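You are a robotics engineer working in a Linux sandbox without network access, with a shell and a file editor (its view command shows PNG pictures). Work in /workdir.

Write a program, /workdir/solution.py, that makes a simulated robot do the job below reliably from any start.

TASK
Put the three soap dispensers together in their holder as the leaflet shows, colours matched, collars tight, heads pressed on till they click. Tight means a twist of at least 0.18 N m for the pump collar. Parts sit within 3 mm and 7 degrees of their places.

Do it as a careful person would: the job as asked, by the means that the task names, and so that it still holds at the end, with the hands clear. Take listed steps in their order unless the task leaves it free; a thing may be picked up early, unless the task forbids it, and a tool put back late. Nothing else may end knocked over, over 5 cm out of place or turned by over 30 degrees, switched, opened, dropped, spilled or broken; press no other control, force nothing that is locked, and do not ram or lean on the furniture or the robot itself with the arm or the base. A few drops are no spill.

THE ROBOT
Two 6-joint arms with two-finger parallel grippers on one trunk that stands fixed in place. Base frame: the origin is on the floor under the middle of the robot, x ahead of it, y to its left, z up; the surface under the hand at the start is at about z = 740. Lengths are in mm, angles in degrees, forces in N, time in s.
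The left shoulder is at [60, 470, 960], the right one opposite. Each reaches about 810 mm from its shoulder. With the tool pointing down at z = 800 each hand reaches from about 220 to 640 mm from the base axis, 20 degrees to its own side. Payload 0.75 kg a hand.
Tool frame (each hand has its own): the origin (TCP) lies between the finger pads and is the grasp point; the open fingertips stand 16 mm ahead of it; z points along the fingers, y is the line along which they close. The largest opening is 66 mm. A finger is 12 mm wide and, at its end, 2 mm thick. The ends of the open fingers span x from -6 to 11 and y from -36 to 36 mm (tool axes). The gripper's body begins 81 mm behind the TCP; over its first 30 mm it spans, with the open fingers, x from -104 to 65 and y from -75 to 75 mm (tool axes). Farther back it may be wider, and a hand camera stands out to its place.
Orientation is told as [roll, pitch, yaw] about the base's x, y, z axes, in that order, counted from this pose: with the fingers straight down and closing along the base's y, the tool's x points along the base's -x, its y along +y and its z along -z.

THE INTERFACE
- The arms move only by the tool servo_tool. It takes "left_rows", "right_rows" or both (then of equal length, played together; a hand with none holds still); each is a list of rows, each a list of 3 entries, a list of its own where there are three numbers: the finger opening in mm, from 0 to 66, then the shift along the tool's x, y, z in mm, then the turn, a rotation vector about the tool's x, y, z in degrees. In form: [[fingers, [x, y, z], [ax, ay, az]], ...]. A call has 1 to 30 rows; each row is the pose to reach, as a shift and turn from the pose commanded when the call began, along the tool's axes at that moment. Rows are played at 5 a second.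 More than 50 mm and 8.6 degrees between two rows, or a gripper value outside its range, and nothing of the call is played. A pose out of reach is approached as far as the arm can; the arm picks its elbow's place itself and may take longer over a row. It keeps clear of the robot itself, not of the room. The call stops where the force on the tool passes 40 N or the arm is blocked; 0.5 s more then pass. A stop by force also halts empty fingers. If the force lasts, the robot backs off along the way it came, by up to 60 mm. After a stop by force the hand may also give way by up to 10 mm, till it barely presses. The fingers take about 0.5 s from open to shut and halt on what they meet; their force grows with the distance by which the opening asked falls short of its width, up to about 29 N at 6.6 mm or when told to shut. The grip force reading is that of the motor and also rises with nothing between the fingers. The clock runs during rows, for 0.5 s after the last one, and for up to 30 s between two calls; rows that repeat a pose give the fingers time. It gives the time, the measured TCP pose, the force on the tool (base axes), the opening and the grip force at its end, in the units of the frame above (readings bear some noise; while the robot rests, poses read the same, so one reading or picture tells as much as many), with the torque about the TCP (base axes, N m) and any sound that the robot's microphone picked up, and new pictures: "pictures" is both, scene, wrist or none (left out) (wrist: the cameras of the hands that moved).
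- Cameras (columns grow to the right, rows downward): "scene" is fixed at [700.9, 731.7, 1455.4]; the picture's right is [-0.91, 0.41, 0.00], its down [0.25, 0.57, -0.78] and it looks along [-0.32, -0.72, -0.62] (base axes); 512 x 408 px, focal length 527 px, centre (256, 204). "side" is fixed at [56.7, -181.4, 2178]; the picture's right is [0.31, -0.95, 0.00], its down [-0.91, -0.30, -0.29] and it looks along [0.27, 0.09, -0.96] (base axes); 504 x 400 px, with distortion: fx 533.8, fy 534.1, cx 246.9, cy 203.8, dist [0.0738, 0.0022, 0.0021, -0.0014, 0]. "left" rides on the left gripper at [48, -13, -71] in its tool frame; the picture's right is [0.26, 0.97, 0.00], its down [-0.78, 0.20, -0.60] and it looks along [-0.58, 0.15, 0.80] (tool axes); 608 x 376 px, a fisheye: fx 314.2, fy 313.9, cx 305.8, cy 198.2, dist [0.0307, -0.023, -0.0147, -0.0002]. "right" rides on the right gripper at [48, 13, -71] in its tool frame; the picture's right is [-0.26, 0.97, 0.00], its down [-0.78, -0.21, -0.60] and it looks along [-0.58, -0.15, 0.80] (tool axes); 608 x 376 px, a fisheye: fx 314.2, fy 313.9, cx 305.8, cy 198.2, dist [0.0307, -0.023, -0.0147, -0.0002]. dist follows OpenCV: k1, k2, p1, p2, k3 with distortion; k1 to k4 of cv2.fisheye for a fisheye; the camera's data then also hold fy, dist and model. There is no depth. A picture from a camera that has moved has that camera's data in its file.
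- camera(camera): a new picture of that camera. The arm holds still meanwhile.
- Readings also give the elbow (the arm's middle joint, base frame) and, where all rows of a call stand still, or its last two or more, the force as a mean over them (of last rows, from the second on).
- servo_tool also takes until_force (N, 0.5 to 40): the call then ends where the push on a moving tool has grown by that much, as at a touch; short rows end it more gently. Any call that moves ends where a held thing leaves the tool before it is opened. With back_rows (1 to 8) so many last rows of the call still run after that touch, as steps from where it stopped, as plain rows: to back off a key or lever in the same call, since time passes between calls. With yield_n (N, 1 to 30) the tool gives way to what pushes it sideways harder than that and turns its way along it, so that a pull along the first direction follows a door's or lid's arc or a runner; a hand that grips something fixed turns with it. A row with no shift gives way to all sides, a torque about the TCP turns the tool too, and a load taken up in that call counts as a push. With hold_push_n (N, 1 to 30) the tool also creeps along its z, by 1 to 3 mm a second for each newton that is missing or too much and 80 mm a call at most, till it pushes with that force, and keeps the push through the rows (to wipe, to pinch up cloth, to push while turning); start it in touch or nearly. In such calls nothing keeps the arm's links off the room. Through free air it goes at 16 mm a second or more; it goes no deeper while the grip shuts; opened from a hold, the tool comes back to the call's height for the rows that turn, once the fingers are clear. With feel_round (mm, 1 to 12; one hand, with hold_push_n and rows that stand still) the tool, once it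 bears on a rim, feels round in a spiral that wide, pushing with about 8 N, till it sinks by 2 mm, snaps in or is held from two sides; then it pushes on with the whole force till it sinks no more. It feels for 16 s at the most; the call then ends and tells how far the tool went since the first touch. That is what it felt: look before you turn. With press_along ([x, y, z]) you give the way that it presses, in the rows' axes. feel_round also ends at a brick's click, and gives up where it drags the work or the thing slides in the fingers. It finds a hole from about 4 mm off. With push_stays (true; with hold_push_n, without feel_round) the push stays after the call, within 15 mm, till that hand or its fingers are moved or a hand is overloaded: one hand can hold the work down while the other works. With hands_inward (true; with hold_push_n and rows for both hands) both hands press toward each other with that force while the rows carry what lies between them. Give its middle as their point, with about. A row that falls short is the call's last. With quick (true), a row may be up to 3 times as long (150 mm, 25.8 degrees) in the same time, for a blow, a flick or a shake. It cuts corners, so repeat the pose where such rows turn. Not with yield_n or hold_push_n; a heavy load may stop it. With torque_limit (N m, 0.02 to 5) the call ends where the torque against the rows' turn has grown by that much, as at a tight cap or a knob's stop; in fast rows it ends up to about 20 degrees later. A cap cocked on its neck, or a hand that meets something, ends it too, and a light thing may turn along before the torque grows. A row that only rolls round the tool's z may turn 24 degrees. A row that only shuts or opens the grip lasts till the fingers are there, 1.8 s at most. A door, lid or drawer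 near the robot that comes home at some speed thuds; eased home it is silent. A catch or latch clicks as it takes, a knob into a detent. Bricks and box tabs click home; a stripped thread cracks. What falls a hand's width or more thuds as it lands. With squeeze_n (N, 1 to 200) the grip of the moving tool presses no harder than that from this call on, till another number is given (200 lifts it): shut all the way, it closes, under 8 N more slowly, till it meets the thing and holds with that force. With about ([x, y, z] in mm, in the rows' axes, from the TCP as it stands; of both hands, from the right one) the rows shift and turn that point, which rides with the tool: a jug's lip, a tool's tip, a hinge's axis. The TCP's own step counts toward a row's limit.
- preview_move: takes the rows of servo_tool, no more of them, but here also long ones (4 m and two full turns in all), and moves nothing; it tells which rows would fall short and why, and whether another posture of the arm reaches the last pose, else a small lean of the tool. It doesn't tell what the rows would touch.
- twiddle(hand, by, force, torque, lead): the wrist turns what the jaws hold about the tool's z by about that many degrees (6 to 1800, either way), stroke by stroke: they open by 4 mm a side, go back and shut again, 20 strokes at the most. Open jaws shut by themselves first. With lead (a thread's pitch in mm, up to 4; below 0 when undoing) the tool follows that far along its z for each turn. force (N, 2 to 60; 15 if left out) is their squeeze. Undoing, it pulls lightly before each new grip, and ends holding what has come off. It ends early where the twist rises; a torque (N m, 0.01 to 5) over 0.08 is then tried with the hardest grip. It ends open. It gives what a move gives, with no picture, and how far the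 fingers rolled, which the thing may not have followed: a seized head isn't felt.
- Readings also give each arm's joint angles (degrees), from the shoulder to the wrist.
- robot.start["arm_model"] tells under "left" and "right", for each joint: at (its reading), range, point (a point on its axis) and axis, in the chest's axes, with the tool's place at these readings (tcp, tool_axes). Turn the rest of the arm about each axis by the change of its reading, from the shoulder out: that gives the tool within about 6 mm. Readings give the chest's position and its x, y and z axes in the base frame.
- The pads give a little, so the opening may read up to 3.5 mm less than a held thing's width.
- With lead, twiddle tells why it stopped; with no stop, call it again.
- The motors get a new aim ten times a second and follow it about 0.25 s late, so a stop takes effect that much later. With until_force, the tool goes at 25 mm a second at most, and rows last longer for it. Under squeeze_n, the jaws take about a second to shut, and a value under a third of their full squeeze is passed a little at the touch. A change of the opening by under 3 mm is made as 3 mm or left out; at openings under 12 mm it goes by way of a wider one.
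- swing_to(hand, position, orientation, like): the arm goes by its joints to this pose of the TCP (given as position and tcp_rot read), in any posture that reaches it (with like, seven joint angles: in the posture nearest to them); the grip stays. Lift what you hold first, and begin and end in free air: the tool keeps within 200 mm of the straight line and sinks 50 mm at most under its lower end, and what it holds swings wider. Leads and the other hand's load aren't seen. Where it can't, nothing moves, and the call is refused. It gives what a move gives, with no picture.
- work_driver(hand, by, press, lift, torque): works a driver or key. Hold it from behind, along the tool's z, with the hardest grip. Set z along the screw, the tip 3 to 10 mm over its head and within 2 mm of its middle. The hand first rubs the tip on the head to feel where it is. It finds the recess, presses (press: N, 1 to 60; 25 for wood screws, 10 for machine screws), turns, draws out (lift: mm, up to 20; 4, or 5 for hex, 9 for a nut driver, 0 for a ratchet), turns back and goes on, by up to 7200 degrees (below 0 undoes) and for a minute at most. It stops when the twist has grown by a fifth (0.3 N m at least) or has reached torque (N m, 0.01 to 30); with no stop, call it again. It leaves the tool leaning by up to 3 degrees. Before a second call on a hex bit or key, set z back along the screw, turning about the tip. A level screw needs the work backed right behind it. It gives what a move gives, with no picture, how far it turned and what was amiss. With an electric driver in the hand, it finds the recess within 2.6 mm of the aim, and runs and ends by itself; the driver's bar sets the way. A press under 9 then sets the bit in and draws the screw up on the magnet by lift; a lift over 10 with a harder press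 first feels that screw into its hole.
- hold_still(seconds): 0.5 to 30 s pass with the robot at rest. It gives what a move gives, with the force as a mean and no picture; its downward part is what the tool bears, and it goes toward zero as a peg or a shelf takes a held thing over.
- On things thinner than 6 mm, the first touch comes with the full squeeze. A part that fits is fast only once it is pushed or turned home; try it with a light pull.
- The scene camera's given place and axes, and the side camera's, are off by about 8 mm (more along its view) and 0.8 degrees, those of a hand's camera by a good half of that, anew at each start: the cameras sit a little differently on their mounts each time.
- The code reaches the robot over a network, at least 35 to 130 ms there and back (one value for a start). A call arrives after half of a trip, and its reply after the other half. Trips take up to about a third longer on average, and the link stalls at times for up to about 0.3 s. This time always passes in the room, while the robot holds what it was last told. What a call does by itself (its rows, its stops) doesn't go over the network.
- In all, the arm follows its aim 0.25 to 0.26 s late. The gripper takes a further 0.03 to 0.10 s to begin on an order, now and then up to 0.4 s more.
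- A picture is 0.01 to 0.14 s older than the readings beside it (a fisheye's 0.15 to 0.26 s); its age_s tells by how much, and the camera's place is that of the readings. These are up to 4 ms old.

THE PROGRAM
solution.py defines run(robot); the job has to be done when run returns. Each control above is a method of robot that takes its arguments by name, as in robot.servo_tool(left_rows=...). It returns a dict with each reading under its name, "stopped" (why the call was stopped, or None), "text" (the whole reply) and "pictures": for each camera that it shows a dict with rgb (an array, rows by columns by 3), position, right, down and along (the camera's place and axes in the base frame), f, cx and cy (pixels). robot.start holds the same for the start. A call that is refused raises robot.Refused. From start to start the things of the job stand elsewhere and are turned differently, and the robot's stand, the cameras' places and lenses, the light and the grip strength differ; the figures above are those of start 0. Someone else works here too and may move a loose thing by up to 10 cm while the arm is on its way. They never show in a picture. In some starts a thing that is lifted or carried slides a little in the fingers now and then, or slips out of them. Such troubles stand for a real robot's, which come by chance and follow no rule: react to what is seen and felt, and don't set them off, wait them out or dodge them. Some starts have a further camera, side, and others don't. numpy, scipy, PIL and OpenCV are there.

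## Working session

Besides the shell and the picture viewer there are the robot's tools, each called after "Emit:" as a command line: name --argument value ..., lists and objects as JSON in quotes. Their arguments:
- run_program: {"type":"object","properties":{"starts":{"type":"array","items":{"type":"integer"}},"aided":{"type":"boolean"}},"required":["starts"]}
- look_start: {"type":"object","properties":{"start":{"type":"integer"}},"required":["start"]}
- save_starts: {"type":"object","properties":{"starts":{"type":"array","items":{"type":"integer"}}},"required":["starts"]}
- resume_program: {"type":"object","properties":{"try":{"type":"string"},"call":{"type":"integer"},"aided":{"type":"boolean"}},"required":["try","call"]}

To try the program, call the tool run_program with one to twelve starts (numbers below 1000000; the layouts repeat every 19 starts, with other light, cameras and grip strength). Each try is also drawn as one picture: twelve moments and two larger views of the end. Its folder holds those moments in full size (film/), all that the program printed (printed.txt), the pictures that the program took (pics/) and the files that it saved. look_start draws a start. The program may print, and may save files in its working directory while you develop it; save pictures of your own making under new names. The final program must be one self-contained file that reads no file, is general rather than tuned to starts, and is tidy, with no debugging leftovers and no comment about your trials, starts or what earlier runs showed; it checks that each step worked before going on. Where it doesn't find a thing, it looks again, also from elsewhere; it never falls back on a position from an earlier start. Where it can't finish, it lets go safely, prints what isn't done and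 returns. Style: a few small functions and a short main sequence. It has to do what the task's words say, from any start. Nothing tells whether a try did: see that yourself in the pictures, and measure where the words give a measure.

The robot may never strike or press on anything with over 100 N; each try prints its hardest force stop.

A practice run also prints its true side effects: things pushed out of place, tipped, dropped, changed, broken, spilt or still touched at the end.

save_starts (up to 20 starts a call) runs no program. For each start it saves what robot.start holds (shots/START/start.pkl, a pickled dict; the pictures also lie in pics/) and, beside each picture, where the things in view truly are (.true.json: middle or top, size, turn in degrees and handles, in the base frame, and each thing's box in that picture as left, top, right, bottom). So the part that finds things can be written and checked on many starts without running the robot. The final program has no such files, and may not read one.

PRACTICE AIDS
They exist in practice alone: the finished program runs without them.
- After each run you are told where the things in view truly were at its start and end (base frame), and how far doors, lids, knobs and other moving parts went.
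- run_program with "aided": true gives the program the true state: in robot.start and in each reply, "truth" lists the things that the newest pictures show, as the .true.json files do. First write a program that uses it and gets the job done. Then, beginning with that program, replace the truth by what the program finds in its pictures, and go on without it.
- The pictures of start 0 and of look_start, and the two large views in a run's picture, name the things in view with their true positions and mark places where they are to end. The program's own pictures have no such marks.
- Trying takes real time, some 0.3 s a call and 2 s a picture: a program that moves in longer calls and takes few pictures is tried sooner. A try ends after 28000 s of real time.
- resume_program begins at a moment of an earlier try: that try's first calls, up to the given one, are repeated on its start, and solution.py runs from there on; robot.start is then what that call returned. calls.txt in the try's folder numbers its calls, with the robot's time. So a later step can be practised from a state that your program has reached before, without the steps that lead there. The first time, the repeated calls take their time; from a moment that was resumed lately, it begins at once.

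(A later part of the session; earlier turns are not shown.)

```bash
cd /workdir && cat src/c_shape.py src/d_parts.py src/e_view.py
```

```text
# ---------------------------------------------------------------- shapes

def block(xs, ys, zs, bevel=0.0):
    corners = np.array(list(itertools.product(xs, ys, zs)), float)
    inward = np.sign(corners.mean(0) - corners) * bevel
    return np.concatenate([corners + inward * (1 - axis) for axis in np.eye(3)])


def lathe(*profile):
    """The corners of a round solid, from pairs of radius and height."""
    return np.concatenate([turn("z", np.arange(0, 360, 15))[:, :3, :3] @ [r, 0, z] for r, z in profile])


def rectangle(x0, x1, y0, y1, z):
    return np.array([[x0, y0, z], [x1, y0, z], [x1, y1, z], [x0, y1, z]], float)


def edge_marks(start, end, outward, face, other_face, spacing):
    count = int(np.ceil(norm(end - start) / spacing))
    return [[start + (end - start) * (k + 0.5) / count, unit(end - start), outward, face, other_face]
            for k in range(count)]


class Shape:
    """Convex solids, with marks along their edges.

    A mark holds a point, the edge's direction, the way out of the solid and the two faces' normals.
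    A shape with rims is known in pictures by these outlines of its top faces, any other by its silhouette.
    """

    def __init__(self, *solids, rims=(), spacing=4.0):
        self.solids, marks, rim_marks = [], [], []
        for corners in solids:
            hull = ConvexHull(corners)
            self.solids.append(np.unique(hull.equations.round(5), axis=0))
            for one, neighbours in enumerate(hull.neighbors):
                for other in neighbours[neighbours > one]:
                    faces = hull.equations[[one, other], :3]
                    if faces[0] @ faces[1] < 0.9999:
                        ends = corners[np.intersect1d(hull.simplices[one], hull.simplices[other])]
                        marks += edge_marks(*ends, faces.sum(0), *faces, spacing)
        for rim in rims:
            for start, end in zip(rim, np.roll(rim, -1, 0)):
                rim_marks += edge_marks(start, end, np.cross(end - start, UP), UP, 0 * UP, spacing)
        self.points = np.concatenate([np.array(marks)[:, 0], np.unique(np.concatenate(solids), axis=0)])
        self.marks, self.rimmed = np.array(rim_marks or marks), bool(rims)
        self.middle = (self.points.min(0) + self.points.max(0)) / 2
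        self.radius = norm(self.points - self.middle, axis=1).max()

    def above(self, level):
        """The same shape, known in pictures only by its marks above a level."""
        upper = copy.copy(self)
        upper.marks = self.marks[self.marks[:, 0, 2] >= level]
        return upper

    def distance(self, points):
        return np.min([(planes[:, :3] @ points.T + planes[:, 3:]).max(0) for planes in self.solids], 0)

    def hides(self, eye, points, margin):
        """Which points lie behind the solids, grown by the margin, as seen from the eye."""
        hidden, rays = np.zeros(len(points), bool), points - eye
        near = norm(np.cross(unit(rays), self.middle - eye), axis=1) < self.radius + margin + 1
        for planes in self.solids if near.any() else []:
            slope = planes[:, :3] @ rays[near].T + 1e-9
            share = (margin - planes[:, 3] - planes[:, :3] @ eye)[:, None] / slope
            enters = np.where(slope < 0, share, 0).max(0, initial=0)
            hidden[near] |= enters < np.where(slope > 0, share, 1).min(0, initial=1)
        return hidden


# ---------------------------------------------------------------- the parts and the hands

POCKETS = {"orange": -80, "green": 0, "blue": 80}
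HOLDER = Shape(
    block((-125, 125), (-22, 50), (0, 34)), block((-125, 125), (-50, 50), (0, 22)),
    rims=[rectangle(-125, 125, -22, 50, 34), rectangle(-125, 125, -50, -21, 22)]
    + [rectangle(x - 26.75, x + 26.75, -13, 40.5, 34)[::-1] for x in POCKETS.values()]
    + [rectangle(x - 23.15, x + 23.15, -42.2, -34.2, 22)[::-1] for x in POCKETS.values()], spacing=7)
BOTTLE = Shape(block((-24.8, 24.8), (-24.8, 24.8), (0, 72), 2.3), lathe((13, 70), (13, 89.7)))
INSERT = Shape(lathe((2.4, 0), (2.4, 35)), lathe((2.4, 31), (7.7, 42.5), (7.7, 71)),
               lathe((12.7, 70.5), (12.7, 72)), lathe((6.5, 71), (6.5, 85.3)), lathe((3.3, 85), (3.3, 101.7)))
COLLAR = Shape(lathe((17.1, 0), (17.1, 17)), rims=[lathe((17.1, 17)), lathe((7.1, 17))[::-1]], spacing=3)
HEAD = Shape(lathe((11.9, 0), (11.9, 17.7), (10.4, 19.2)), block((-4.2, 4.2), (-33.3, 0), (11.4, 18), 0.8),
             spacing=2.5)
PLATE = Shape(block((-22, 22), (-3, 3), (0, 34)), spacing=2.5)
RACK = Shape(block((-73, 73), (-21, 21), (0, 81)), block((-79, 79), (-38, 38), (0, 7)), spacing=8)
STAND = Shape(block((-99, 99), (-20, 20), (0, 14)), spacing=8)
PERIODS = {HOLDER: 360, BOTTLE: 90, INSERT: 15, COLLAR: 15, HEAD: 360, PLATE: 180}  # of their symmetry

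WEDGE = np.concatenate([rectangle(-1.6, 8.4, -0.1, 1.7, 15.6), rectangle(-30.4, 24.4, 8, 37.1, -65)])
KNUCKLE = block((0, 34), (-2, 33), (-70, -44), 5)
FINGERS = {side: Shape(WEDGE * [1, side, 1], KNUCKLE * [1, side, 1]) for side in (1, -1)}
PALM = Shape(block((-18, 22), (-76, 76), (-86, -60)), block((-28, 36), (-38, 38), (-220, -80)),
             block((-109, 0), (-24, 24), (-132, -82)), block((30, 66), (-25, 25), (-92, -68)), spacing=8)
FINGERTIPS = Shape(*[(WEDGE + [0, OPEN / 2, 0]) * [1, side, 1] for side in (1, -1)], spacing=2).above(-32)


class Thing:
    def __init__(self, shape, pose=None, colour=None, name=None):
        self.shape, self.pose, self.colour, self.name = shape, pose, colour, name

    @property
    def middle(self):
        return place(self.pose, self.shape.middle)

    def at(self, pose):
        return Thing(self.shape, pose, self.colour, self.name)

    def gap(self, others, enough=30.0):
        """The distance to the nearest of the other things, up to what is enough."""
        for other in others:
            if norm(self.middle - other.middle) < self.shape.radius + other.shape.radius + enough:
                between = inv(other.pose) @ self.pose
                enough = min(enough, other.shape.distance(place(between, self.shape.points)).min(),
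                             self.shape.distance(place(inv(between), other.shape.points)).min())
        return enough


def fingers_at(tool, width):
    return [Thing(shape, tool @ shift(y=side * width / 2)) for side, shape in FINGERS.items()]


def hand_at(tool, width):
    return fingers_at(tool, width) + [Thing(PALM, tool)]


PAD = shift(2.5, 0, 10)  # where the fingers bear on a part


def grips(height, width, yaws, tilts, cost=0.0, pad=PAD):
    """Ways to hold a part: the tool's pose in its frame, the width between the fingers and a cost."""
    return [(shift(z=height) @ turn("z", yaw) @ turn("y", -tilt) @ DOWN @ inv(pad), width, cost + (tilt / 25) ** 2)
            for yaw in yaws for tilt in tilts]


ROUND = range(0, 360, 15)
GRIPS = {
    BOTTLE: grips(58, 50, range(0, 360, 90), range(-40, 61, 10)) + grips(82, 26, ROUND, range(0, 51, 10), 2),
    INSERT: grips(80, 13, ROUND, range(0, 61, 10)),
    COLLAR: grips(9.5, 34, ROUND, range(0, 41, 10)),
    HEAD: grips(10.5, 24, [yaw for yaw in ROUND if abs(wrap(yaw, 180)) >= 45], range(0, 41, 10)),
    PLATE: grips(27, 44, (90, 270), range(-50, 51, 5)),
    HOLDER: [(shift(x, 14) @ pose, width, cost) for x in (-40, 40)
             for pose, width, cost in grips(21, 26.5, (90, 270), range(-30, 31, 10))],
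}
SEATS = {BOTTLE: (13.75, 10), INSERT: (13.75, 30), COLLAR: (13.75, 88), HEAD: (13.75, 122), PLATE: (-38.2, 10)}
DEPTHS = {BOTTLE: 24, INSERT: 71, COLLAR: 45, HEAD: 11, PLATE: 12}  # of the straight way into the seat
NAMES = {BOTTLE: "bottle", INSERT: "pump insert", COLLAR: "collar", HEAD: "pump head", PLATE: "name plate"}


class Part(Thing):
    def __init__(self, shape, bay):
        super().__init__(shape, None, "white" if shape in (INSERT, COLLAR) else bay, f"{NAMES[shape]} ({bay})")
        self.bay, self.seat = bay, shift(POCKETS[bay], *SEATS[shape])
        self.placed = self.done = False
        self.mishaps = 0


# ---------------------------------------------------------------- pictures

TONES = {
    "orange": lambda r, g, b: 0.6 * r + 0.2 * g - 1.2 * b,
    "green": lambda r, g, b: 1.4 * g - 0.8 * (r + b),
    "blue": lambda r, g, b: 0.8 * b - r,
    "white": lambda r, g, b: np.minimum(np.minimum(r, g), b),
    "black": lambda r, g, b: -np.maximum(np.maximum(r, g), b),
}
HUES = {  # ranges of log(red / green), log(green / blue) and brightness
    "orange": ((0.33, 0.52, 50), (2, 3, 999)),
    "green": ((-2, 0.07, 25), (-0.08, 2, 999)),
    "blue": ((-2, -2, 25), (-0.12, -0.22, 999)),
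    "white": ((-0.17, -0.15, 58), (0.14, 0.19, 999)),
    "table": ((0.24, -0.1, 30), (0.6, 0.13, 180)),
}
EDGE_STEP = 3.5


class View:
    """A hand camera's picture, with the arm's state at the time."""

    def __init__(self, arm, picture):
        self.arm, self.motors, self.width = arm, arm.motors, arm.width
        self.rgb = cv2.GaussianBlur(picture["rgb"].astype(np.float32), (0, 0), 0.8)
        self.focal = np.array([picture["f"], picture["fy"]])
        self.centre = np.array([picture["cx"], picture["cy"]]) - 0.5
        self.angles = np.linspace(0, 1.2, 240)
        self.radii = self.angles * np.polyval([*picture["dist"][3::-1], 1], self.angles ** 2)
        self.rgb *= self.white_balance()

    def white_balance(self):
        """Gains that give the table its known colour."""
        warm, yellow = self.hues()
        table = (warm > 0.27) & (warm < 0.6) & (abs(yellow - 0.05) < 0.15)
        if table.mean() > 0.15:
            self.arm.gains = TABLE_COLOUR / np.median(self.rgb[table], axis=0)
        return self.arm.gains

    def hues(self):
        r, g, b = np.log(self.rgb + 8).transpose(2, 0, 1)
        return r - g, g - b

    def mask(self, colour):
        return cv2.inRange(np.dstack([*self.hues(), self.rgb.max(2)]), *HUES[colour])

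    @functools.cache
    def blobs(self, colour):
        """The outlines, in pixels, of the patches of a colour."""
        mask = cv2.morphologyEx(self.mask(colour), cv2.MORPH_OPEN, np.ones((3, 3)))
        outlines = cv2.findContours(mask, cv2.RETR_EXTERNAL, cv2.CHAIN_APPROX_SIMPLE)[0]
        return [outline[:, 0] for outline in outlines if cv2.contourArea(outline) > 60]

    @property
    def tool(self):
        return self.arm.forward(self.motors + self.arm.offsets)

    @property
    def pose(self):
        return self.tool @ self.arm.eye

    def pixels(self, points):
        """Where points, given in the camera's frame, lie in the picture."""
        angle = np.arctan2(norm(points[..., :2], axis=-1), points[..., 2])
        radius = np.interp(angle, self.angles, self.radii)[..., None]
        return unit(points[..., :2]) * radius * self.focal + self.centre

    def rays(self, pixels):
        flat = (pixels - self.centre) / self.focal
        angle = np.interp(norm(flat, axis=-1), self.radii, self.angles)[..., None]
        return np.concatenate([unit(flat) * np.sin(angle), np.cos(angle)], -1)

    def frames(self, points):
        """Which points, given in the camera's frame, fall inside the picture."""
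        pixels, size = self.pixels(points), np.array(self.rgb.shape[1::-1])
        return ((pixels > 4) & (pixels < size - 5)).all(-1) & (unit(points)[..., 2] > 0.52)

    def shows(self, points, things):
        """Which points, given in the camera's frame, are in the picture and behind no finger or thing."""
        shown, camera = self.frames(points), self.pose
        for thing in [] if things is None else things + fingers_at(self.tool, self.width):
            local = inv(thing.pose) @ camera
            shown &= ~thing.shape.hides(local[:3, 3], place(local, points), 0.7)
        return shown

    def outline(self, shape, pose, things):
        """The marks of a shape that show as edges: their points, and the outward normals in the camera's frame."""
        seen = inv(self.pose) @ pose
        eye = inv(seen)[:3, 3]
        facing = np.einsum("mfi,mi->mf", shape.marks[:, 3:], eye - shape.marks[:, 0]) > 0
        points, along, outward = shape.marks[facing[:, 0] != facing[:, 1], :3].transpose(1, 0, 2)
        normals = unit(np.cross(points - eye, along))
        normals *= np.sign((normals * outward).sum(1, keepdims=True))
        probes = points + 0.2 * UP if shape.rimmed else eye + 3 * (points + 0.6 * normals - eye)
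        shown = ~shape.hides(eye, probes, 0) & self.shows(place(seen, points), things)
        return points[shown], normals[shown] @ seen[:3, :3].T

    def edges(self, colour, points, normals, reach):
        """How many pixels outward from each point the colour ends; NaN where no such edge is near."""
        steps = np.arange(-reach - 1, reach + 1.1, 0.5)
        rays = unit(points)[:, None] + normals[:, None] * steps[:, None] / self.focal[0]
        rgb = cv2.remap(self.rgb, self.pixels(rays).astype(np.float32), None, cv2.INTER_LINEAR,
                        borderMode=cv2.BORDER_REPLICATE)
        tone = TONES[colour](*rgb.transpose(2, 0, 1))
        fall, steps = tone[:, :-2] - tone[:, 2:], steps[2:-2]
        before, here, after = fall[:, :-2], fall[:, 1:-1], fall[:, 2:]
        peaks = (here >= before) & (here > after) & (here > EDGE_STEP)
        merit = peaks * np.minimum(here, 5 * EDGE_STEP) * np.exp(-(steps / reach) ** 2)
        exact = steps + 0.25 * (before - after) / np.minimum(before - 2 * here + after, -1e-6)
        return np.where(peaks.any(1), exact[np.arange(len(points)), merit.argmax(1)], np.nan)


def fit(thing, views, others, frame, spread, reaches=(14, 10, 6, 4, 2.5, 2.5)):
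    """Move a pose until the thing's outline lies on the pictures' edges.

    The spread tells how far it may be off, as shifts and turns in the given frame.
    Returns the pose and the share of the outline that lies on edges, which is low if little of it shows.
    """
    change, pose, misses = np.zeros(6), thing.pose, np.zeros(0)
    for reach in reaches:
        slopes, misses = [np.zeros((0, 6))], [np.zeros(0)]
        for view in views:
            points, normals = view.outline(thing.shape, pose, others)
            if len(points):
                seen = place(inv(view.pose) @ pose, points)
                misses.append(view.edges(thing.colour, seen, normals, reach))
                normals = normals @ (inv(frame) @ view.pose)[:3, :3].T
                lever = np.radians(np.cross(place(inv(frame) @ pose, points) - change[:3], normals))
                slopes.append(np.hstack([normals, lever]) * view.focal[0] / norm(seen, axis=1)[:, None])
        slopes, misses = np.concatenate(slopes), np.concatenate(misses)
        found, step, prior = ~np.isnan(misses), np.zeros(6), np.diag(reach / np.square(spread))
        for _ in range(6):
            weights = 1 / (1 + ((misses - slopes @ step)[found] / (reach / 4)) ** 2)
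            weighted = slopes[found].T * weights
            step = np.linalg.solve(weighted @ slopes[found] + prior, weighted @ misses[found] - prior @ change)
        change, misses = change + step, misses - slopes @ step
        pose = frame @ from_twist(change) @ inv(frame) @ thing.pose
    return pose, (abs(misses) < 1.5).sum() / max(len(misses), 20)


def extents(pixels):
    """Widths of a set of pixels in six directions, and its centre."""
    along = pixels @ turn("z", np.arange(0, 180, 30))[:, :2, 0].T
    return np.ptp(along, axis=-2), (along.min(-2) + along.max(-2))[..., [0, 3]] / 2


def guesses(thing, view, rests):
    """Poses at which a thing would cover a patch of its colour, each with how badly the sizes differ."""
    camera = view.pose

    def spot(pixel, height):
        ray = view.rays(pixel) @ camera[:3, :3].T
        return camera[:3, 3] + ray * (height - camera[2, 3]) / np.minimum(ray[..., 2:], -0.01)

    marks = thing.shape.marks[::3, 0]
    height = rests[:, 2:3] @ np.append(marks.mean(0), 1)
    for blob in view.blobs(thing.colour):
        widths, centre = extents(blob)
        target = spot(centre, height)
        if not (abs(target[:, :2] - TABLE_MIDDLE) < TABLE_HALF).all():
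            continue
        poses = rests.copy()
        poses[:, :2, 3] = (target - poses[:, :3, :3] @ marks.mean(0))[:, :2]
        seen = inv(camera) @ poses
        sizes, centres = extents(view.pixels(marks @ seen[:, :3, :3].transpose(0, 2, 1) + seen[:, None, :3, 3]))
        poses[:, :3, 3] += target - spot(centres, height)
        errors = (abs(sizes - widths).mean(1) + 2) / widths.mean()
        yield from [(errors[k], poses[k], view) for k in np.argsort(errors)[:4] if errors[k] < 0.45]
```

```bash
cd /workdir && cat src/f_calib.py src/g_find.py src/h_bench.py
```

```text
# ---------------------------------------------------------------- calibration

def calibrate_camera(arm, views):
    """Find how the camera sits on the hand from the open fingers' outline."""
    tries = [(*fit(Thing(FINGERTIPS, view.tool @ shift(x, y), "black"), [view], None, view.pose,
                   (6, 6, 6, 0.3, 0.3, 0.3), (30, 20, 14, 10, 6, 4, 2.5, 2.5)), view)
             for view in views for x in (-4, 4) for y in (-4, 4)]
    changes = [twist(inv(arm.eye) @ inv(tool) @ view.pose) for tool, share, view in tries if share > 0.9]
    if not changes:
        raise Trouble(f"the {arm.side} camera does not show the fingers")
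    arm.eye = arm.mount = arm.eye @ from_twist(np.median(changes, axis=0))


def sight_holder(view, guess=None, others=()):
    """The holder's pose in the camera's frame, from this picture alone, or None."""
    holder = Thing(HOLDER, guess, "white")
    ranked = sorted(guesses(holder, view, spun(shift(z=TABLE_Z), 10)), key=lambda item: item[0])
    starts = [pose for _, pose, _ in ranked[:4]] if guess is None else [guess]
    for start in starts:
        pose, share = fit(holder.at(start), [view], list(others), start, (20, 20, 10, 4, 4, 10),
                          (20, 14, 10, 8, 6, 4, 2.5, 2.5) if guess is None else (10, 6, 4, 2.5, 2.5))
        if share > 0.8 and len(view.outline(HOLDER, pose, list(others))[0]) > 0.45 * len(HOLDER.marks):
            return inv(view.pose) @ pose
    return None


def calibrate_joints(arms, stands):
    """Set the joint offsets so that all sightings of the holder, listed by where it stood, agree."""
    spread = np.repeat([0.6, 3, 0.7, 0.4], 3)

    def errors(numbers):
        for arm, own in zip(arms, numbers.reshape(2, -1) * spread):
            arm.offsets, arm.eye = own[:6], arm.mount @ from_twist(own[6:])
        misses = [numbers]
        for sightings in stands:
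            poses = np.array([view.pose @ seen for view, seen in sightings])
            weights = [[300 / norm(seen[:3, 3])] for _, seen in sightings]
            misses.append((twist(inv(flat_mean(poses)) @ poses) * weights * [2, 2, 1.5, 5, 6, 7]).ravel())
        return np.concatenate(misses)

    errors(least_squares(errors, np.zeros(24), loss="soft_l1", max_nfev=25).x)


def flat_mean(poses):
    mean = poses.mean(0)
    return shift(*mean[:2, 3], TABLE_Z) @ turn("z", heading(mean[:3, 0]))


def spun(pose, step, period=360):
    """A pose turned about the vertical in steps."""
    return turn("z", np.arange(0, period, step)) @ pose


# ---------------------------------------------------------------- finding things

RESTING = (15, 15, 0.7, 0.3, 0.3, 15)


def upright(shape, foot=0.0):
    return spun(shift(z=TABLE_Z + foot), 15, PERIODS[shape])


def locate(thing, views, others, spread=RESTING, reaches=(14, 10, 6, 4, 2.5, 2.5)):
    return fit(thing, views, others, shift(*thing.middle), spread, reaches)


def search(thing, views, others, rests):
    """The pose of a thing that the pictures bear out best, or None."""
    ranked = sorted((guess for view in views for guess in guesses(thing, view, rests)), key=lambda item: item[0])
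    free = (guess for guess in ranked if thing.at(guess[1]).gap(others, 0) > -2.5)
    best, best_share = None, 0.68
    for _, pose, view in itertools.islice(free, 60):
        pose, share = locate(thing.at(pose), [view], others, reaches=(8, 5, 3, 2.5))
        if share > best_share and thing.at(pose).gap(others, 0) > -2.5:
            near = best_views(thing.at(pose), views, others)
            pose, _ = locate(thing.at(pose), near, others, reaches=(5, 3))
            share = np.mean([locate(thing.at(pose), [view], others, (0.7,) * 6, (3, 2.5))[1] for view in near])
            if share > best_share:
                best, best_share = pose, share
        if best_share > 0.93:
            break
    return best


def best_views(thing, views, others):
    def worth(view):
        points = place(inv(view.pose) @ thing.pose, thing.shape.marks[::4, 0])
        return view.shows(points, others).mean() / norm(points[0])

    worths = np.array([worth(view) for view in views])
    return [views[k] for k in np.argsort(-worths)[:5] if worths[k] >= 0.45 * worths.max()]


def carrier(shape, things):
    """The rack or stand in which these things are lined up."""
    spots = np.array([thing.pose[:3, 3] for thing in things])
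    along = np.linalg.svd(spots - spots.mean(0))[2][0]
    return Thing(shape, shift(*spots.mean(0)[:2], TABLE_Z) @ turn("z", heading(along)))


# ---------------------------------------------------------------- the bench

LOOKOUTS = [(62, 300, 0, 10), (66, 510, 0, -35), (52, 420, -15, 35), (48, 630, 30, 0), (42, 380, 5, -20),
            (38, 520, 10, 25), (20, 500, 5, -10), (22, 270, -5, 15), (-8, 440, 0, 10), (-8, 235, -5, -15)]
CELL = 5.0
CELLS = np.stack(np.meshgrid(np.arange(180, 860, CELL), np.arange(-720, 720, CELL), [TABLE_Z], indexing="ij"),
                 -1)[:, :, 0]


class Bench:
    """The arms, and what is known of the table and the things on it."""

    def __init__(self, robot):
        self.arms = [Arm(robot, "right"), Arm(robot, "left")]
        self.holder = Thing(HOLDER, None, "white", "holder")
        self.parts = [Part(shape, bay) for shape in SEATS for bay in POCKETS]
        self.fixtures, self.sightings, self.bare = [], [], None
        self.dice, self.surveyed = np.random.default_rng(0), False

    def things(self, *but):
        return [thing for thing in [self.holder] + self.parts + self.fixtures
                if thing.pose is not None and thing not in but]

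    def part(self, shape, bay):
        return next(part for part in self.parts if part.shape is shape and part.bay == bay)

    def move_holder(self, pose):
        """Note a new pose of the holder, and of all that sits in it."""
        for part in self.parts:
            if part.placed:
                part.pose = pose @ inv(self.holder.pose) @ part.pose
        self.holder.pose = pose

    def make_way(self, arm):
        for other in self.arms:
            home = other.lookout(*LOOKOUTS[-1])
            if other is not arm and norm((home - other.pose)[:3, 3]) > 50:
                travel(self, other, home)


def survey(bench):
    """Pictures of the whole table, from other places each time."""
    views, change = [], bench.dice.uniform(-1, 1, 4) * [4, 15, 3, 25] * bench.surveyed
    for arm in bench.arms:
        bench.make_way(arm)
        arm.opening = OPEN
        for lookout in LOOKOUTS:
            travel(bench, arm, arm.lookout(*lookout + change))
            views.append(arm.look())
    bench.surveyed = True
    return views


def find_holder(bench, views):
    """Find the holder, and calibrate the arms by it."""
    pose, inside = None, [part for part in bench.parts if part.placed]
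    for _ in range(2):
        sightings = [(view, sight_holder(view, pose, [] if pose is None else inside)) for view in views]
        sightings = [(view, seen) for view, seen in sightings if seen is not None]
        if not sightings and bench.holder.pose is not None:
            sightings = [(view, sight_holder(view, bench.holder.pose, inside)) for view in views]
            sightings = [(view, seen) for view, seen in sightings if seen is not None]
        if not sightings:
            raise Trouble("the holder is not found")
        calibrate_joints(bench.arms, bench.sightings + [sightings])
        pose = flat_mean(np.array([view.pose @ seen for view, seen in sightings]))
        bench.move_holder(pose)
    say("holder", twist(pose), len(sightings), bench.arms[0].offsets, bench.arms[1].offsets)
    bench.sightings.append(sightings)


def find_parts(bench, views):
    for part in bench.parts:
        if part.pose is not None and not part.done:
            others = bench.things(part)
            pose, share = locate(part, best_views(part, views, others), others, reaches=(5, 3, 2.5))
            say("stock", part.name, share)
            if share < 0.6:
                part.pose, part.placed = None, False
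    for shape, base, foot, hidden in [(BOTTLE, None, 0, 0), (INSERT, RACK, 12, 82), (PLATE, STAND, 4, 15),
                                      (HEAD, None, 0, 0), (COLLAR, None, 0, 0)]:
        parts = [part for part in bench.parts if part.shape is shape and part.pose is None]
        for part in parts:
            top = Thing(shape.above(hidden - foot), None, part.colour)
            part.pose = search(top, views, bench.things(), upright(shape, foot))
            if part.pose is None:
                raise Trouble(f"the {part.name} is not found")
        if base and len(parts) == 3:
            bench.fixtures.append(carrier(base, parts))


def take_stock(bench):
    views = survey(bench)
    if not bench.sightings:
        for arm in bench.arms:
            calibrate_camera(arm, [view for view in views if view.arm is arm][::3])
    find_holder(bench, views)
    find_parts(bench, views)
    if bench.bare is None:
        map_table(bench, views)


def map_table(bench, views):
    """Mark where the table is free or under a loose thing, and take what else stands on it for tall."""
    bare = np.zeros(CELLS.shape[:2], bool)
    for view in views:
        points = place(inv(view.pose), CELLS)
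        seen = cv2.remap(cv2.erode(view.mask("table"), None), view.pixels(points).astype(np.float32), None, 0)
        bare |= (seen > 0) & view.shows(points.reshape(-1, 3), []).reshape(bare.shape)
    for thing in bench.things():
        bare |= (thing.shape.distance(place(inv(thing.pose), CELLS.reshape(-1, 3))) < 25).reshape(bare.shape)
    bare = ~ndimage.binary_opening(~bare, np.ones((7, 7)))
    patches = ndimage.label(ndimage.binary_opening(bare, np.ones((7, 7))))[0]
    bench.bare = patches == np.bincount(patches[patches > 0]).argmax()
    edges = ConvexHull(CELLS[bench.bare][:, :2]).equations
    patches, count = ndimage.label(~bench.bare & (CELLS[..., :2] @ edges[:, :2].T + edges[:, 2] < -20).all(-1))
    for foot in (CELLS[patches == k + 1] for k in range(count)):
        if len(foot) > 40:
            bench.fixtures.append(Thing(Shape(np.concatenate([foot, foot + [70, 0, 230]]), spacing=25), np.eye(4)))
```

```bash
cd /workdir && cat src/i_plan.py src/j_skill.py src/k_main.py dev/rec.py
```

```text
# ---------------------------------------------------------------- planning

HOVER = shift(z=-45)
UPRIGHT_REACH = 545.0  # from a shoulder, with the tool pointing straight down


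def opening_for(width):
    return min(width + (13 if width == 44 else 20), OPEN)


def strain(arm, poses, lift):
    """How awkward it is for an arm to take tool poses and rise from them; infinite out of its reach."""
    joints = arm.solve(np.array([poses, poses @ HOVER, raised(poses, lift)]))
    cost = (joints[..., 5] / 110) ** 2 + (joints[..., 3] / 50) ** 2 + np.maximum(45 - joints[..., 2], 0) / 12
    return np.where(in_range(joints), cost, np.inf).max(0)


def clearance(tool, width, things):
    """How far a hand stays from the things, and its palm from the table."""
    hand = hand_at(tool, width)
    floor = place(tool, PALM.points)[:, 2].min() - TABLE_Z
    return min([floor] + [piece.gap(things, 12) for piece in hand])


def options(part, goals, arms):
    """Arm, grip, width and goal for each way within reach to take a part to a goal, the cheapest first."""
    holds = GRIPS[part.shape]
    poses, lift, found = np.array([grip[0] for grip in holds]), DEPTHS[part.shape] + 20, []
    for arm in arms:
        tools = np.concatenate([[part.pose], goals])[:, None] @ poses
        strains = strain(arm, tools, lift)
        costs = 0.6 * strains[0] + strains[1:] + [grip[2] for grip in holds]
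        found += [(costs[goal, grip], arm, *holds[grip][:2], goals[goal]) for goal, grip in np.argwhere(costs < 99)]
    return sorted(found, key=lambda option: option[0])


def planner(bench, part):
    """A function that picks the best of the options, counting how well the hand keeps clear, or None."""
    @functools.cache
    def crowding(tool, width):
        tool = np.frombuffer(tool).reshape(4, 4)
        gap = min(clearance(pose, opening_for(width), bench.things(part)) for pose in (tool, tool @ HOVER))
        return np.inf if gap < 1.5 else 12 / gap - 1

    def plan(start, goals):
        best, least = None, np.inf
        for cost, arm, grip, width, goal in options(part.at(start), goals, bench.arms):
            for pose in (goal, start):
                if cost < least:
                    cost += crowding((pose @ grip).round(4).tobytes(), width)
            if cost < least:
                best, least = (arm, grip, width, goal), cost - 0.3
        return best

    return plan


def aloft(arm, pose, level):
    """The pose raised to a level, and drawn toward the shoulder as far as the reach requires."""
    pose = raised(pose, level - pose[2, 3])
    inward = unit(arm.shoulder[:2] - pose[:2, 3])
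    poses = np.array([shift(*inward * way) @ pose for way in range(0, 120, 10)])
    return poses[in_range(arm.solve(poses), 3).argmax()]


def travel(bench, arm, goal):
    """Go up, across and down to a pose, no higher than it takes to pass over everything."""
    things, start = bench.things(arm.load), arm.pose
    for level in max(start[2, 3], goal[2, 3]) + np.arange(0, 200, 15):
        way = [aloft(arm, start, level), aloft(arm, goal, level)]
        if level > TABLE_Z + 235 or all(
                piece.gap(things, 12) >= 12 for tool in arm.forward(arm.line(*way, 130))
                for piece in hand_at(tool, arm.width) + arm.carried(tool)):
            break
    arm.move(*way, goal)


def free_spots(bench, part, keep_out):
    """Places on the table with room for a part and the fingers, the nearest to the holder first."""
    room = 62 if part.shape in (BOTTLE, HEAD) else 45
    spots = CELLS[::4, ::4][ndimage.distance_transform_edt(bench.bare)[::4, ::4] * CELL > room]
    for thing in bench.things(part) + keep_out:
        spots = spots[thing.shape.distance(place(inv(thing.pose), spots)) > room - 12]
    ways = norm(spots - bench.holder.middle, axis=1) + norm(spots - part.middle, axis=1)
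    return spots[np.argsort(ways)]


def alike(part, pose):
    """The poses that are as good as this one, by the part's symmetry."""
    return pose @ turn("z", np.arange(0, 360, PERIODS[part.shape]))


def plan_stopover(bench, part, holder, keep_out=()):
    """A plan to set a part down on the table where it is out of the way and can go on to its seat."""
    plan = planner(bench, part)
    for spot in free_spots(bench, part, list(keep_out)):
        if min(norm((spot - arm.shoulder)[:2]) for arm in bench.arms) > UPRIGHT_REACH + 40:
            continue
        goals = [goal for goal in shift(*spot[:2]) @ upright(part.shape)
                 if options(part, alike(part, goal), bench.arms) and plan(goal, alike(part, holder @ part.seat))]
        found = goals and plan(part.pose, np.concatenate([alike(part, goal) for goal in goals]))
        if found:
            return found
    raise Trouble(f"there is no way to move the {part.name}")


def work_costs(bench, poses):
    """For poses of the holder, how much trouble it is to bring all parts to their seats and screw the collars on."""
    total = 0
    for part in bench.parts:
        goals, costs = poses @ part.seat, [np.full(len(poses), 30.0 if part.shape in (INSERT, PLATE) else 4.0)]
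        spans = [norm(goals[:, :2, 3] - arm.shoulder[:2], axis=1) for arm in bench.arms]
        for arm, span in zip(bench.arms, spans):
            if part.shape is PLATE:
                for grip in (grip for grip, _, _ in GRIPS[PLATE] if grip[1, 2] > (0.4 if grip[2, 0] < 0 else 0.55)):
                    detour = 4 * np.isinf(strain(arm, alike(part, part.pose) @ grip, 35)).all()
                    costs.append(strain(arm, goals @ grip, 35) / 2 + lean(grip) / 30 + detour)
            elif norm(part.pose[:2, 3] - arm.shoulder[:2]) < 700:
                costs.append(np.where(span < 660, (np.maximum(span - 520, 0) / 100) ** 2, np.inf))
        total = total + np.min(costs, axis=0)
        if part.shape is COLLAR:
            total[np.min(spans, axis=0) > UPRIGHT_REACH] = np.inf
    return total


def sliding(start, goals, share):
    """The holder's poses on straight slides to the goals, at these shares of the way."""
    spin = wrap(heading(goals[..., :3, 0]) - heading(start[:3, 0]))
    poses = turn("z", heading(start[:3, 0]) + spin[..., None] * share)
    poses[..., :3, 3] = start[:3, 3] + share[:, None] * (goals - start)[..., None, :3, 3]
    return poses


def plan_slide(bench):
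    """Where to slide the holder so that the arms can work on it, and the parts that are in the way."""
    start = bench.holder.pose
    goals = np.concatenate([[start]] + [shift(x, y) @ spun(shift(z=TABLE_Z), 10)
                                        for x in range(280, 480, 15) for y in range(-260, 260, 20)])
    moves = twist(inv(start) @ goals)
    costs = np.mean([work_costs(bench, shift(10, miss) @ goals) for miss in (-10, 10)], axis=0)
    costs += 2.5 + norm(moves[:, :2], axis=1) / 100 + abs(moves[:, 5]) / 50
    costs[0] = work_costs(bench, goals[:1])[0]
    loose = [part for part in bench.parts if part.pose[2, 3] < TABLE_Z + 2 or part.shape not in (INSERT, PLATE)]
    fixed = np.concatenate([CELLS[ndimage.binary_dilation(bench.bare) & ~bench.bare][::2]]
                           + [place(thing.pose, thing.shape.points[::2]) for thing in bench.fixtures[:2]])
    best, least = None, np.inf
    for k in np.argsort(costs):
        if costs[k] >= least:
            break
        path = sliding(start, goals[k], np.linspace(0, 1, 16))
        gaps = holder_gaps(path, fixed).min(1)
        if (gaps[1:] < np.minimum(14, gaps[0] + np.arange(15) * (k > 0))).any():
            continue
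        gaps = holder_gaps(path, np.array([part.middle for part in loose]))
        near = gaps.min(0) < np.minimum([min(part.shape.radius, 36) + 14 for part in loose], gaps[0] - 1)
        if costs[k] + 1.5 * near.sum() < least:
            best, least = (goals[k], list(itertools.compress(loose, near))), costs[k] + 1.5 * near.sum()
    if best is None:
        raise Trouble("the holder cannot be brought within reach")
    return best


def holder_gaps(poses, points):
    """Level distances from the holder at each pose to each point."""
    local = (points - poses[:, None, :3, 3]) @ poses[:, :3, :2]
    return norm(np.maximum(abs(local) - [125, 50], 0), axis=-1)


# ---------------------------------------------------------------- handling

# Heights over its seat at which a part meets the rim, is safely in, and comes to rest by its own weight.
ENTRIES = {BOTTLE: (24, 15, 0), INSERT: (62, 8, 0), COLLAR: (14, 12, 9), HEAD: (10, 11.5, 8), PLATE: (12, 8, 0)}
BEARERS = {INSERT: BOTTLE, COLLAR: BOTTLE, HEAD: COLLAR}
DEGREES_PER_MM = 120.0  # of the collar's thread
TIGHT = 0.28  # N m beyond what it takes to turn the loose collar


def recheck(bench, thing, views):
    """Correct a thing's pose from close pictures."""
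    pose, share = locate(thing, views, bench.things(thing) + views[0].arm.carried(views[0].tool))
    say("recheck", thing.name, twist(inv(thing.pose) @ pose), share)
    if share < 0.4:
        raise Trouble(f"the {thing.name} is not where it should be")
    if thing is bench.holder:
        bench.move_holder(pose)
    thing.pose = pose


def check_grip(arm, views):
    """See how the part really sits between the fingers."""
    views = [copy.copy(view) for view in views]
    for view in views:
        view.motors = arm.motors
    pose, share = fit(*arm.carried(arm.pose), views, [], arm.pose @ PAD, (3, 1, 3, 2, 4, 4),
                      (20, 14, 10, 6, 4, 2.5, 2.5))
    say("grip", twist(inv(arm.pose @ PAD) @ pose @ arm.grip @ PAD), share)
    if share < 0.35:
        raise Trouble(f"the {arm.load.name} is not seen in the fingers")
    arm.grip = inv(pose) @ arm.pose


def close_on(arm, tool, width):
    """Come down along the fingers to a pose and shut them on something this wide."""
    arm.move(tool @ shift(z=-30), tool @ shift(z=-10), speed=100)
    arm.glide(tool, tool[:3, 2])
    arm.fingers(0)
    say("grasp", arm.side, lean(tool), twist(inv(tool) @ arm.pose), arm.width)
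    if abs(arm.width - width) > 5:
        raise Trouble("the fingers missed")


def grasp(bench, thing, arm, grip, width):
    bench.make_way(arm)
    arm.opening = opening_for(width)
    travel(bench, arm, thing.pose @ grip @ HOVER)
    recheck(bench, thing, [arm.look()])
    close_on(arm, thing.pose @ grip, width)
    return grip @ shift(*(inv(thing.pose @ grip) @ arm.pose)[:3, 3] * [1, 0, 1])


def pick_up(bench, part, arm, grip, width):
    arm.grip = grasp(bench, part, arm, grip, width)
    arm.load = part
    arm.move(raised(arm.pose, DEPTHS[part.shape] + 20 if part.shape in (INSERT, PLATE) else 20), speed=80)


def release(arm):
    arm.play([arm.joints])
    arm.fingers(arm.width + 14)
    arm.load = None
    arm.move(arm.pose @ HOVER, speed=100)


def set_down(bench, arm, goal):
    part = arm.load
    travel(bench, arm, raised(goal @ arm.grip, 30))
    check_grip(arm, [arm.look()])
    arm.move(raised(goal @ arm.grip, 10), speed=80)
    arm.glide(goal @ arm.grip)
    part.pose = goal
    release(arm)
    recheck(bench, part, [arm.look()])


def sight_seat(bench, arm, seat):
    """Look at the held part and at its seat from two sides; returns the pose that the part must take."""
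    part, views = arm.load, []
    over = raised(bench.holder.pose @ seat @ arm.grip, DEPTHS[part.shape] + 28)
    travel(bench, arm, over @ shift(y=25))
    views.append(arm.look())
    arm.move(over @ shift(y=-25))
    views.append(arm.look())
    check_grip(arm, views)
    bearer = bench.part(BEARERS[part.shape], part.bay) if part.shape in BEARERS else bench.holder
    recheck(bench, bearer, views)
    goal = bench.holder.pose @ seat
    if bearer is not bench.holder:
        goal[:2, 3] = bearer.pose[:2, 3]
    return goal


def put_in(bench, arm, seat):
    """Ease the held part into its seat; where it lands on the rim, look and try again."""
    part = arm.load
    rim, caught, rest = ENTRIES[part.shape]
    for miss in range(7):
        goal = sight_seat(bench, arm, seat)
        tool = shift(*0.3 * miss * turn("z", 140 * miss)[:2, 0]) @ goal @ arm.grip
        arm.move(raised(tool, DEPTHS[part.shape] + 28), raised(tool, rim + 16), speed=80)
        arm.glide(raised(tool, rim + 1.5))
        say("rim", (arm.pose - tool)[:3, 3])
        arm.glide(raised(tool, rest), steer=0)
        say("down", (arm.pose - tool)[:3, 3], arm.force)
        if (arm.pose - tool)[2, 3] < caught:
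            break
    else:
        raise Trouble(f"the {part.name} does not go in")
    if part.shape is HEAD:
        press_home(arm)
    part.pose, part.placed = raised(goal, rest * (part.shape is COLLAR)), True
    release(arm)
    view = arm.look()
    tell(bench, part)
    recheck(bench, part, [view])


def press_home(arm):
    joints = arm.joints
    for force in range(12, 46, 4):
        arm.play(np.linspace(arm.aim, joints + arm.give(joints, -force * UP), 4))
        say("press", force, (arm.pose - arm.forward(joints))[:3, 3], arm.force, arm.heard, arm.width)
        if "snap" in arm.heard or "click" in arm.heard:
            return
    raise Trouble(f"the {arm.load.name} does not click")


def tighten(bench, collar):
    """Screw a collar down stroke by stroke, in ever smaller steps, until the wrist feels it tight."""
    arm = min(bench.arms, key=lambda arm: norm(arm.shoulder - collar.middle))
    grip, width, _ = GRIPS[COLLAR][0]
    bearing, loose = heading(collar.middle - arm.shoulder), []

    def tool(roll):
        return shift(*collar.pose[:3, 3]) @ turn("z", bearing - roll) @ grip

    bench.make_way(arm)
    arm.opening = width + 16
    travel(bench, arm, tool(-150) @ HOVER)
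    for _ in range(7):
        close_on(arm, tool(-150), width)
        roll, bias = -150, arm.aim - arm.solve(tool(-150)) + arm.give(arm.joints, -1.5 * UP)
        while roll < 150:
            height = (collar.pose - bench.holder.pose @ collar.seat)[2, 3]
            felt = arm.torque[2] - np.median(loose or [0.1])
            say("turn", roll, height, int(100 * felt), (arm.pose - tool(roll))[:3, 3], arm.force, arm.width, arm.heard)
            if felt > TIGHT:
                arm.play([arm.joints - [0, 0, 0, 0, 0, 3]] * 2)
                release(arm)
                collar.pose = raised(collar.pose, -height)
                view = arm.look()
                tell(bench, collar)
                return recheck(bench, collar, [view])
            step = 2 if felt > 0.08 else min(max(height * DEGREES_PER_MM - 120, 8), 100, 156 - roll)
            collar.pose = raised(collar.pose, -min(step / DEGREES_PER_MM, height))
            arm.play(arm.solve(tool(np.linspace(roll, roll + step, 2 + int(step / 7.5))[1:])) + bias)
            roll += step
            if felt < 0.08:
                loose.append(arm.torque[2])
        arm.fingers(width + 16)
        arm.play([arm.aim - [0, 0, 0, 0, 0, back] for back in np.linspace(0, roll + 150, 15)])
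    raise Trouble(f"the {collar.name} does not get tight")


def slide_holder(bench, goal):
    """Take the holder by a partition and slide it toward the goal, as far as the arm gets."""
    holder, share = bench.holder, np.linspace(0, 1, 21)
    path, tries = sliding(holder.pose, goal, share), []
    for arm, (grip, width, cost) in itertools.product(bench.arms, GRIPS[HOLDER]):
        strains = strain(arm, path @ grip, 45)
        steps = sum(1 for _ in itertools.takewhile(
            lambda k: strains[k] < 99 and clearance(path[k] @ grip, width, bench.things(holder)) > 8, range(21)))
        tries.append((cost + strains[:steps].max(initial=0) - steps / 2, steps, arm, grip, width))
    _, steps, arm, grip, width = min(tries, key=lambda item: item[0])
    grip = grasp(bench, holder, arm, grip, width)
    target, extra = path[steps - 1] @ grip, np.zeros(6)
    joints = arm.line(arm.pose, target, 60)
    arm.play([step + arm.give(step, 6 * UP) for step in joints])
    for _ in range(2):
        say("slid", steps, twist(inv(target) @ arm.pose), arm.force, arm.width)
        extra += joints[-1] - arm.joints
        arm.play(np.linspace(arm.aim, joints[-1] + extra + arm.give(joints[-1], 6 * UP), 6))
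    arm.play(np.linspace(arm.aim, arm.joints, 4))
    bench.move_holder(flat_mean(np.array([arm.pose @ inv(grip)])))
    release(arm)
    travel(bench, arm, aloft(arm, arm.pose @ shift(40), TABLE_Z + 170))
    recheck(bench, holder, [arm.look()])


# ---------------------------------------------------------------- the job

def bring_holder_near(bench):
    """Slide the empty holder to where the arms can work on it, clearing its way first."""
    for _ in range(4):
        goal, in_the_way = plan_slide(bench)
        say("slide", twist(bench.holder.pose), twist(goal), [part.name for part in in_the_way], len(bench.fixtures))
        if np.allclose(goal, bench.holder.pose):
            return
        swept = [bench.holder.at(pose) for pose in sliding(bench.holder.pose, goal, np.linspace(0, 1, 10))]
        for part in in_the_way:
            move_aside(bench, part, goal, swept)
        slide_holder(bench, goal)


def move_aside(bench, part, holder, keep_out=()):
    arm, grip, width, goal = plan_stopover(bench, part, holder, keep_out)
    say("ASIDE", part.name, twist(goal))
    pick_up(bench, part, arm, grip, width)
    set_down(bench, arm, goal)


def install(bench, part):
    snap(bench)
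    say("INSTALL", part.name)
    while not part.placed:
        plan = planner(bench, part)(part.pose, alike(part, bench.holder.pose @ part.seat))
        if plan:
            arm, grip, width, goal = plan
            pick_up(bench, part, arm, grip, width)
            put_in(bench, arm, inv(bench.holder.pose) @ goal)
        else:
            move_aside(bench, part, bench.holder.pose)
    if part.shape is COLLAR:
        tighten(bench, part)
    part.done = True


def let_go(bench):
    for arm in bench.arms:
        if arm.load and arm.width > 5:
            set_down(bench, arm, arm.load.pose)
        elif arm.pose[2, 3] < TABLE_Z + 200 or arm.load:
            release(arm)


def run(robot):
    robot = Recorder(robot)
    bench = Bench(robot)
    for _ in range(3):
        try:
            let_go(bench)
            take_stock(bench)
            if not any(part.placed for part in bench.parts):
                bring_holder_near(bench)
            for part in bench.parts:
                if not part.done:
                    install(bench, part)
            break
        except Trouble as trouble:
            say("TROUBLE", trouble)
    bench.make_way(None)
    print("Not done:", ", ".join(part.name for part in bench.parts if not part.done) or "nothing")
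import pickle as _pickle
class Recorder:
    def __init__(s,robot):
        s._r=robot; s.start=robot.start; s.Refused=robot.Refused; s._f=open('log.pkl','wb'); s.n=0; s.truth=[]; s._dump('start',{},robot.start); global REC; REC=s
    def _dump(s,name,kw,r):
        _pickle.dump(dict(n=s.n,name=name,kw=kw,r={k:(v if k!='pictures' else {c:{a:(b if a!='rgb' else cv2.imencode('.png',b)[1]) for a,b in p.items()} for c,p in v.items()}) for k,v in r.items()}),s._f); s._f.flush()
        s.truth=r.get('truth') or s.truth
        s.clock=r.get('clock',getattr(s,'__dict__').get('clock',0))
    def note(s,**kw): _pickle.dump(dict(n=s.n,name='note',**kw),s._f); s._f.flush()
    def __getattr__(s,name):
        def call(**kw):
            s.n+=1; r=getattr(s._r,name)(**kw); s._dump(name,kw,r); s.last=r; return r
        return call
def say(*a):
    with open('out.txt','a') as f, np.printoptions(precision=1,suppress=True,linewidth=200): print(f'[{REC.n} {REC.clock:.0f}]',*[round(x,2) if isinstance(x,float) else x for x in a],file=f)
def snap(b):
    _pickle.dump({REC.n:dict(arms={a.side:{k:v for k,v in a.__dict__.items() if k not in('robot','load')} for a in b.arms},holder=b.holder.pose,parts=[(p.pose,p.placed) for p in b.parts],bare=b.bare,fix=[(f.pose,f.shape.points) for f in b.fixtures])},open(f'snap{REC.n}.pkl','wb'))
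def restore(robot,file,n):
    S=_pickle.load(open('/workdir/runs/'+file,'rb'))[n];b=Bench.__new__(Bench);b.arms=[]
    for side,d in S['arms'].items():
        a=Arm.__new__(Arm);a.__dict__.update(d);a.robot,a.load=robot,None;b.arms.append(a)
    b.holder=Thing(HOLDER,S['holder'],'white','holder');b.parts=[Part(s,y) for s in SEATS for y in POCKETS];b.views=[];b.bare=S['bare']
    for p,(pose,pl) in zip(b.parts,S['parts']): p.pose,p.placed=pose,pl
    b.fixtures=[Thing([RACK,STAND][k] if k<2 else Shape(pts,spacing=25),pose) for k,(pose,pts) in enumerate(S['fix'])]
    REC.n=n
    return b
def tell(bench,part):
    T=[t for t in REC.truth if part.name.split(' (')[0] in t['name']];H=[t for t in REC.truth if 'holder' in t['name']]
    if T and H:
        t=min(T,key=lambda t:norm(t['centre']-part.middle));h=shift(*H[0]['centre'][:2],740)@turn('z',H[0]['yaw'])
        say('TRUE',t['name'],place(inv(h),t['centre']),t['foot_top_z'],wrap(t['yaw']-H[0]['yaw']),t['tilt'])
```

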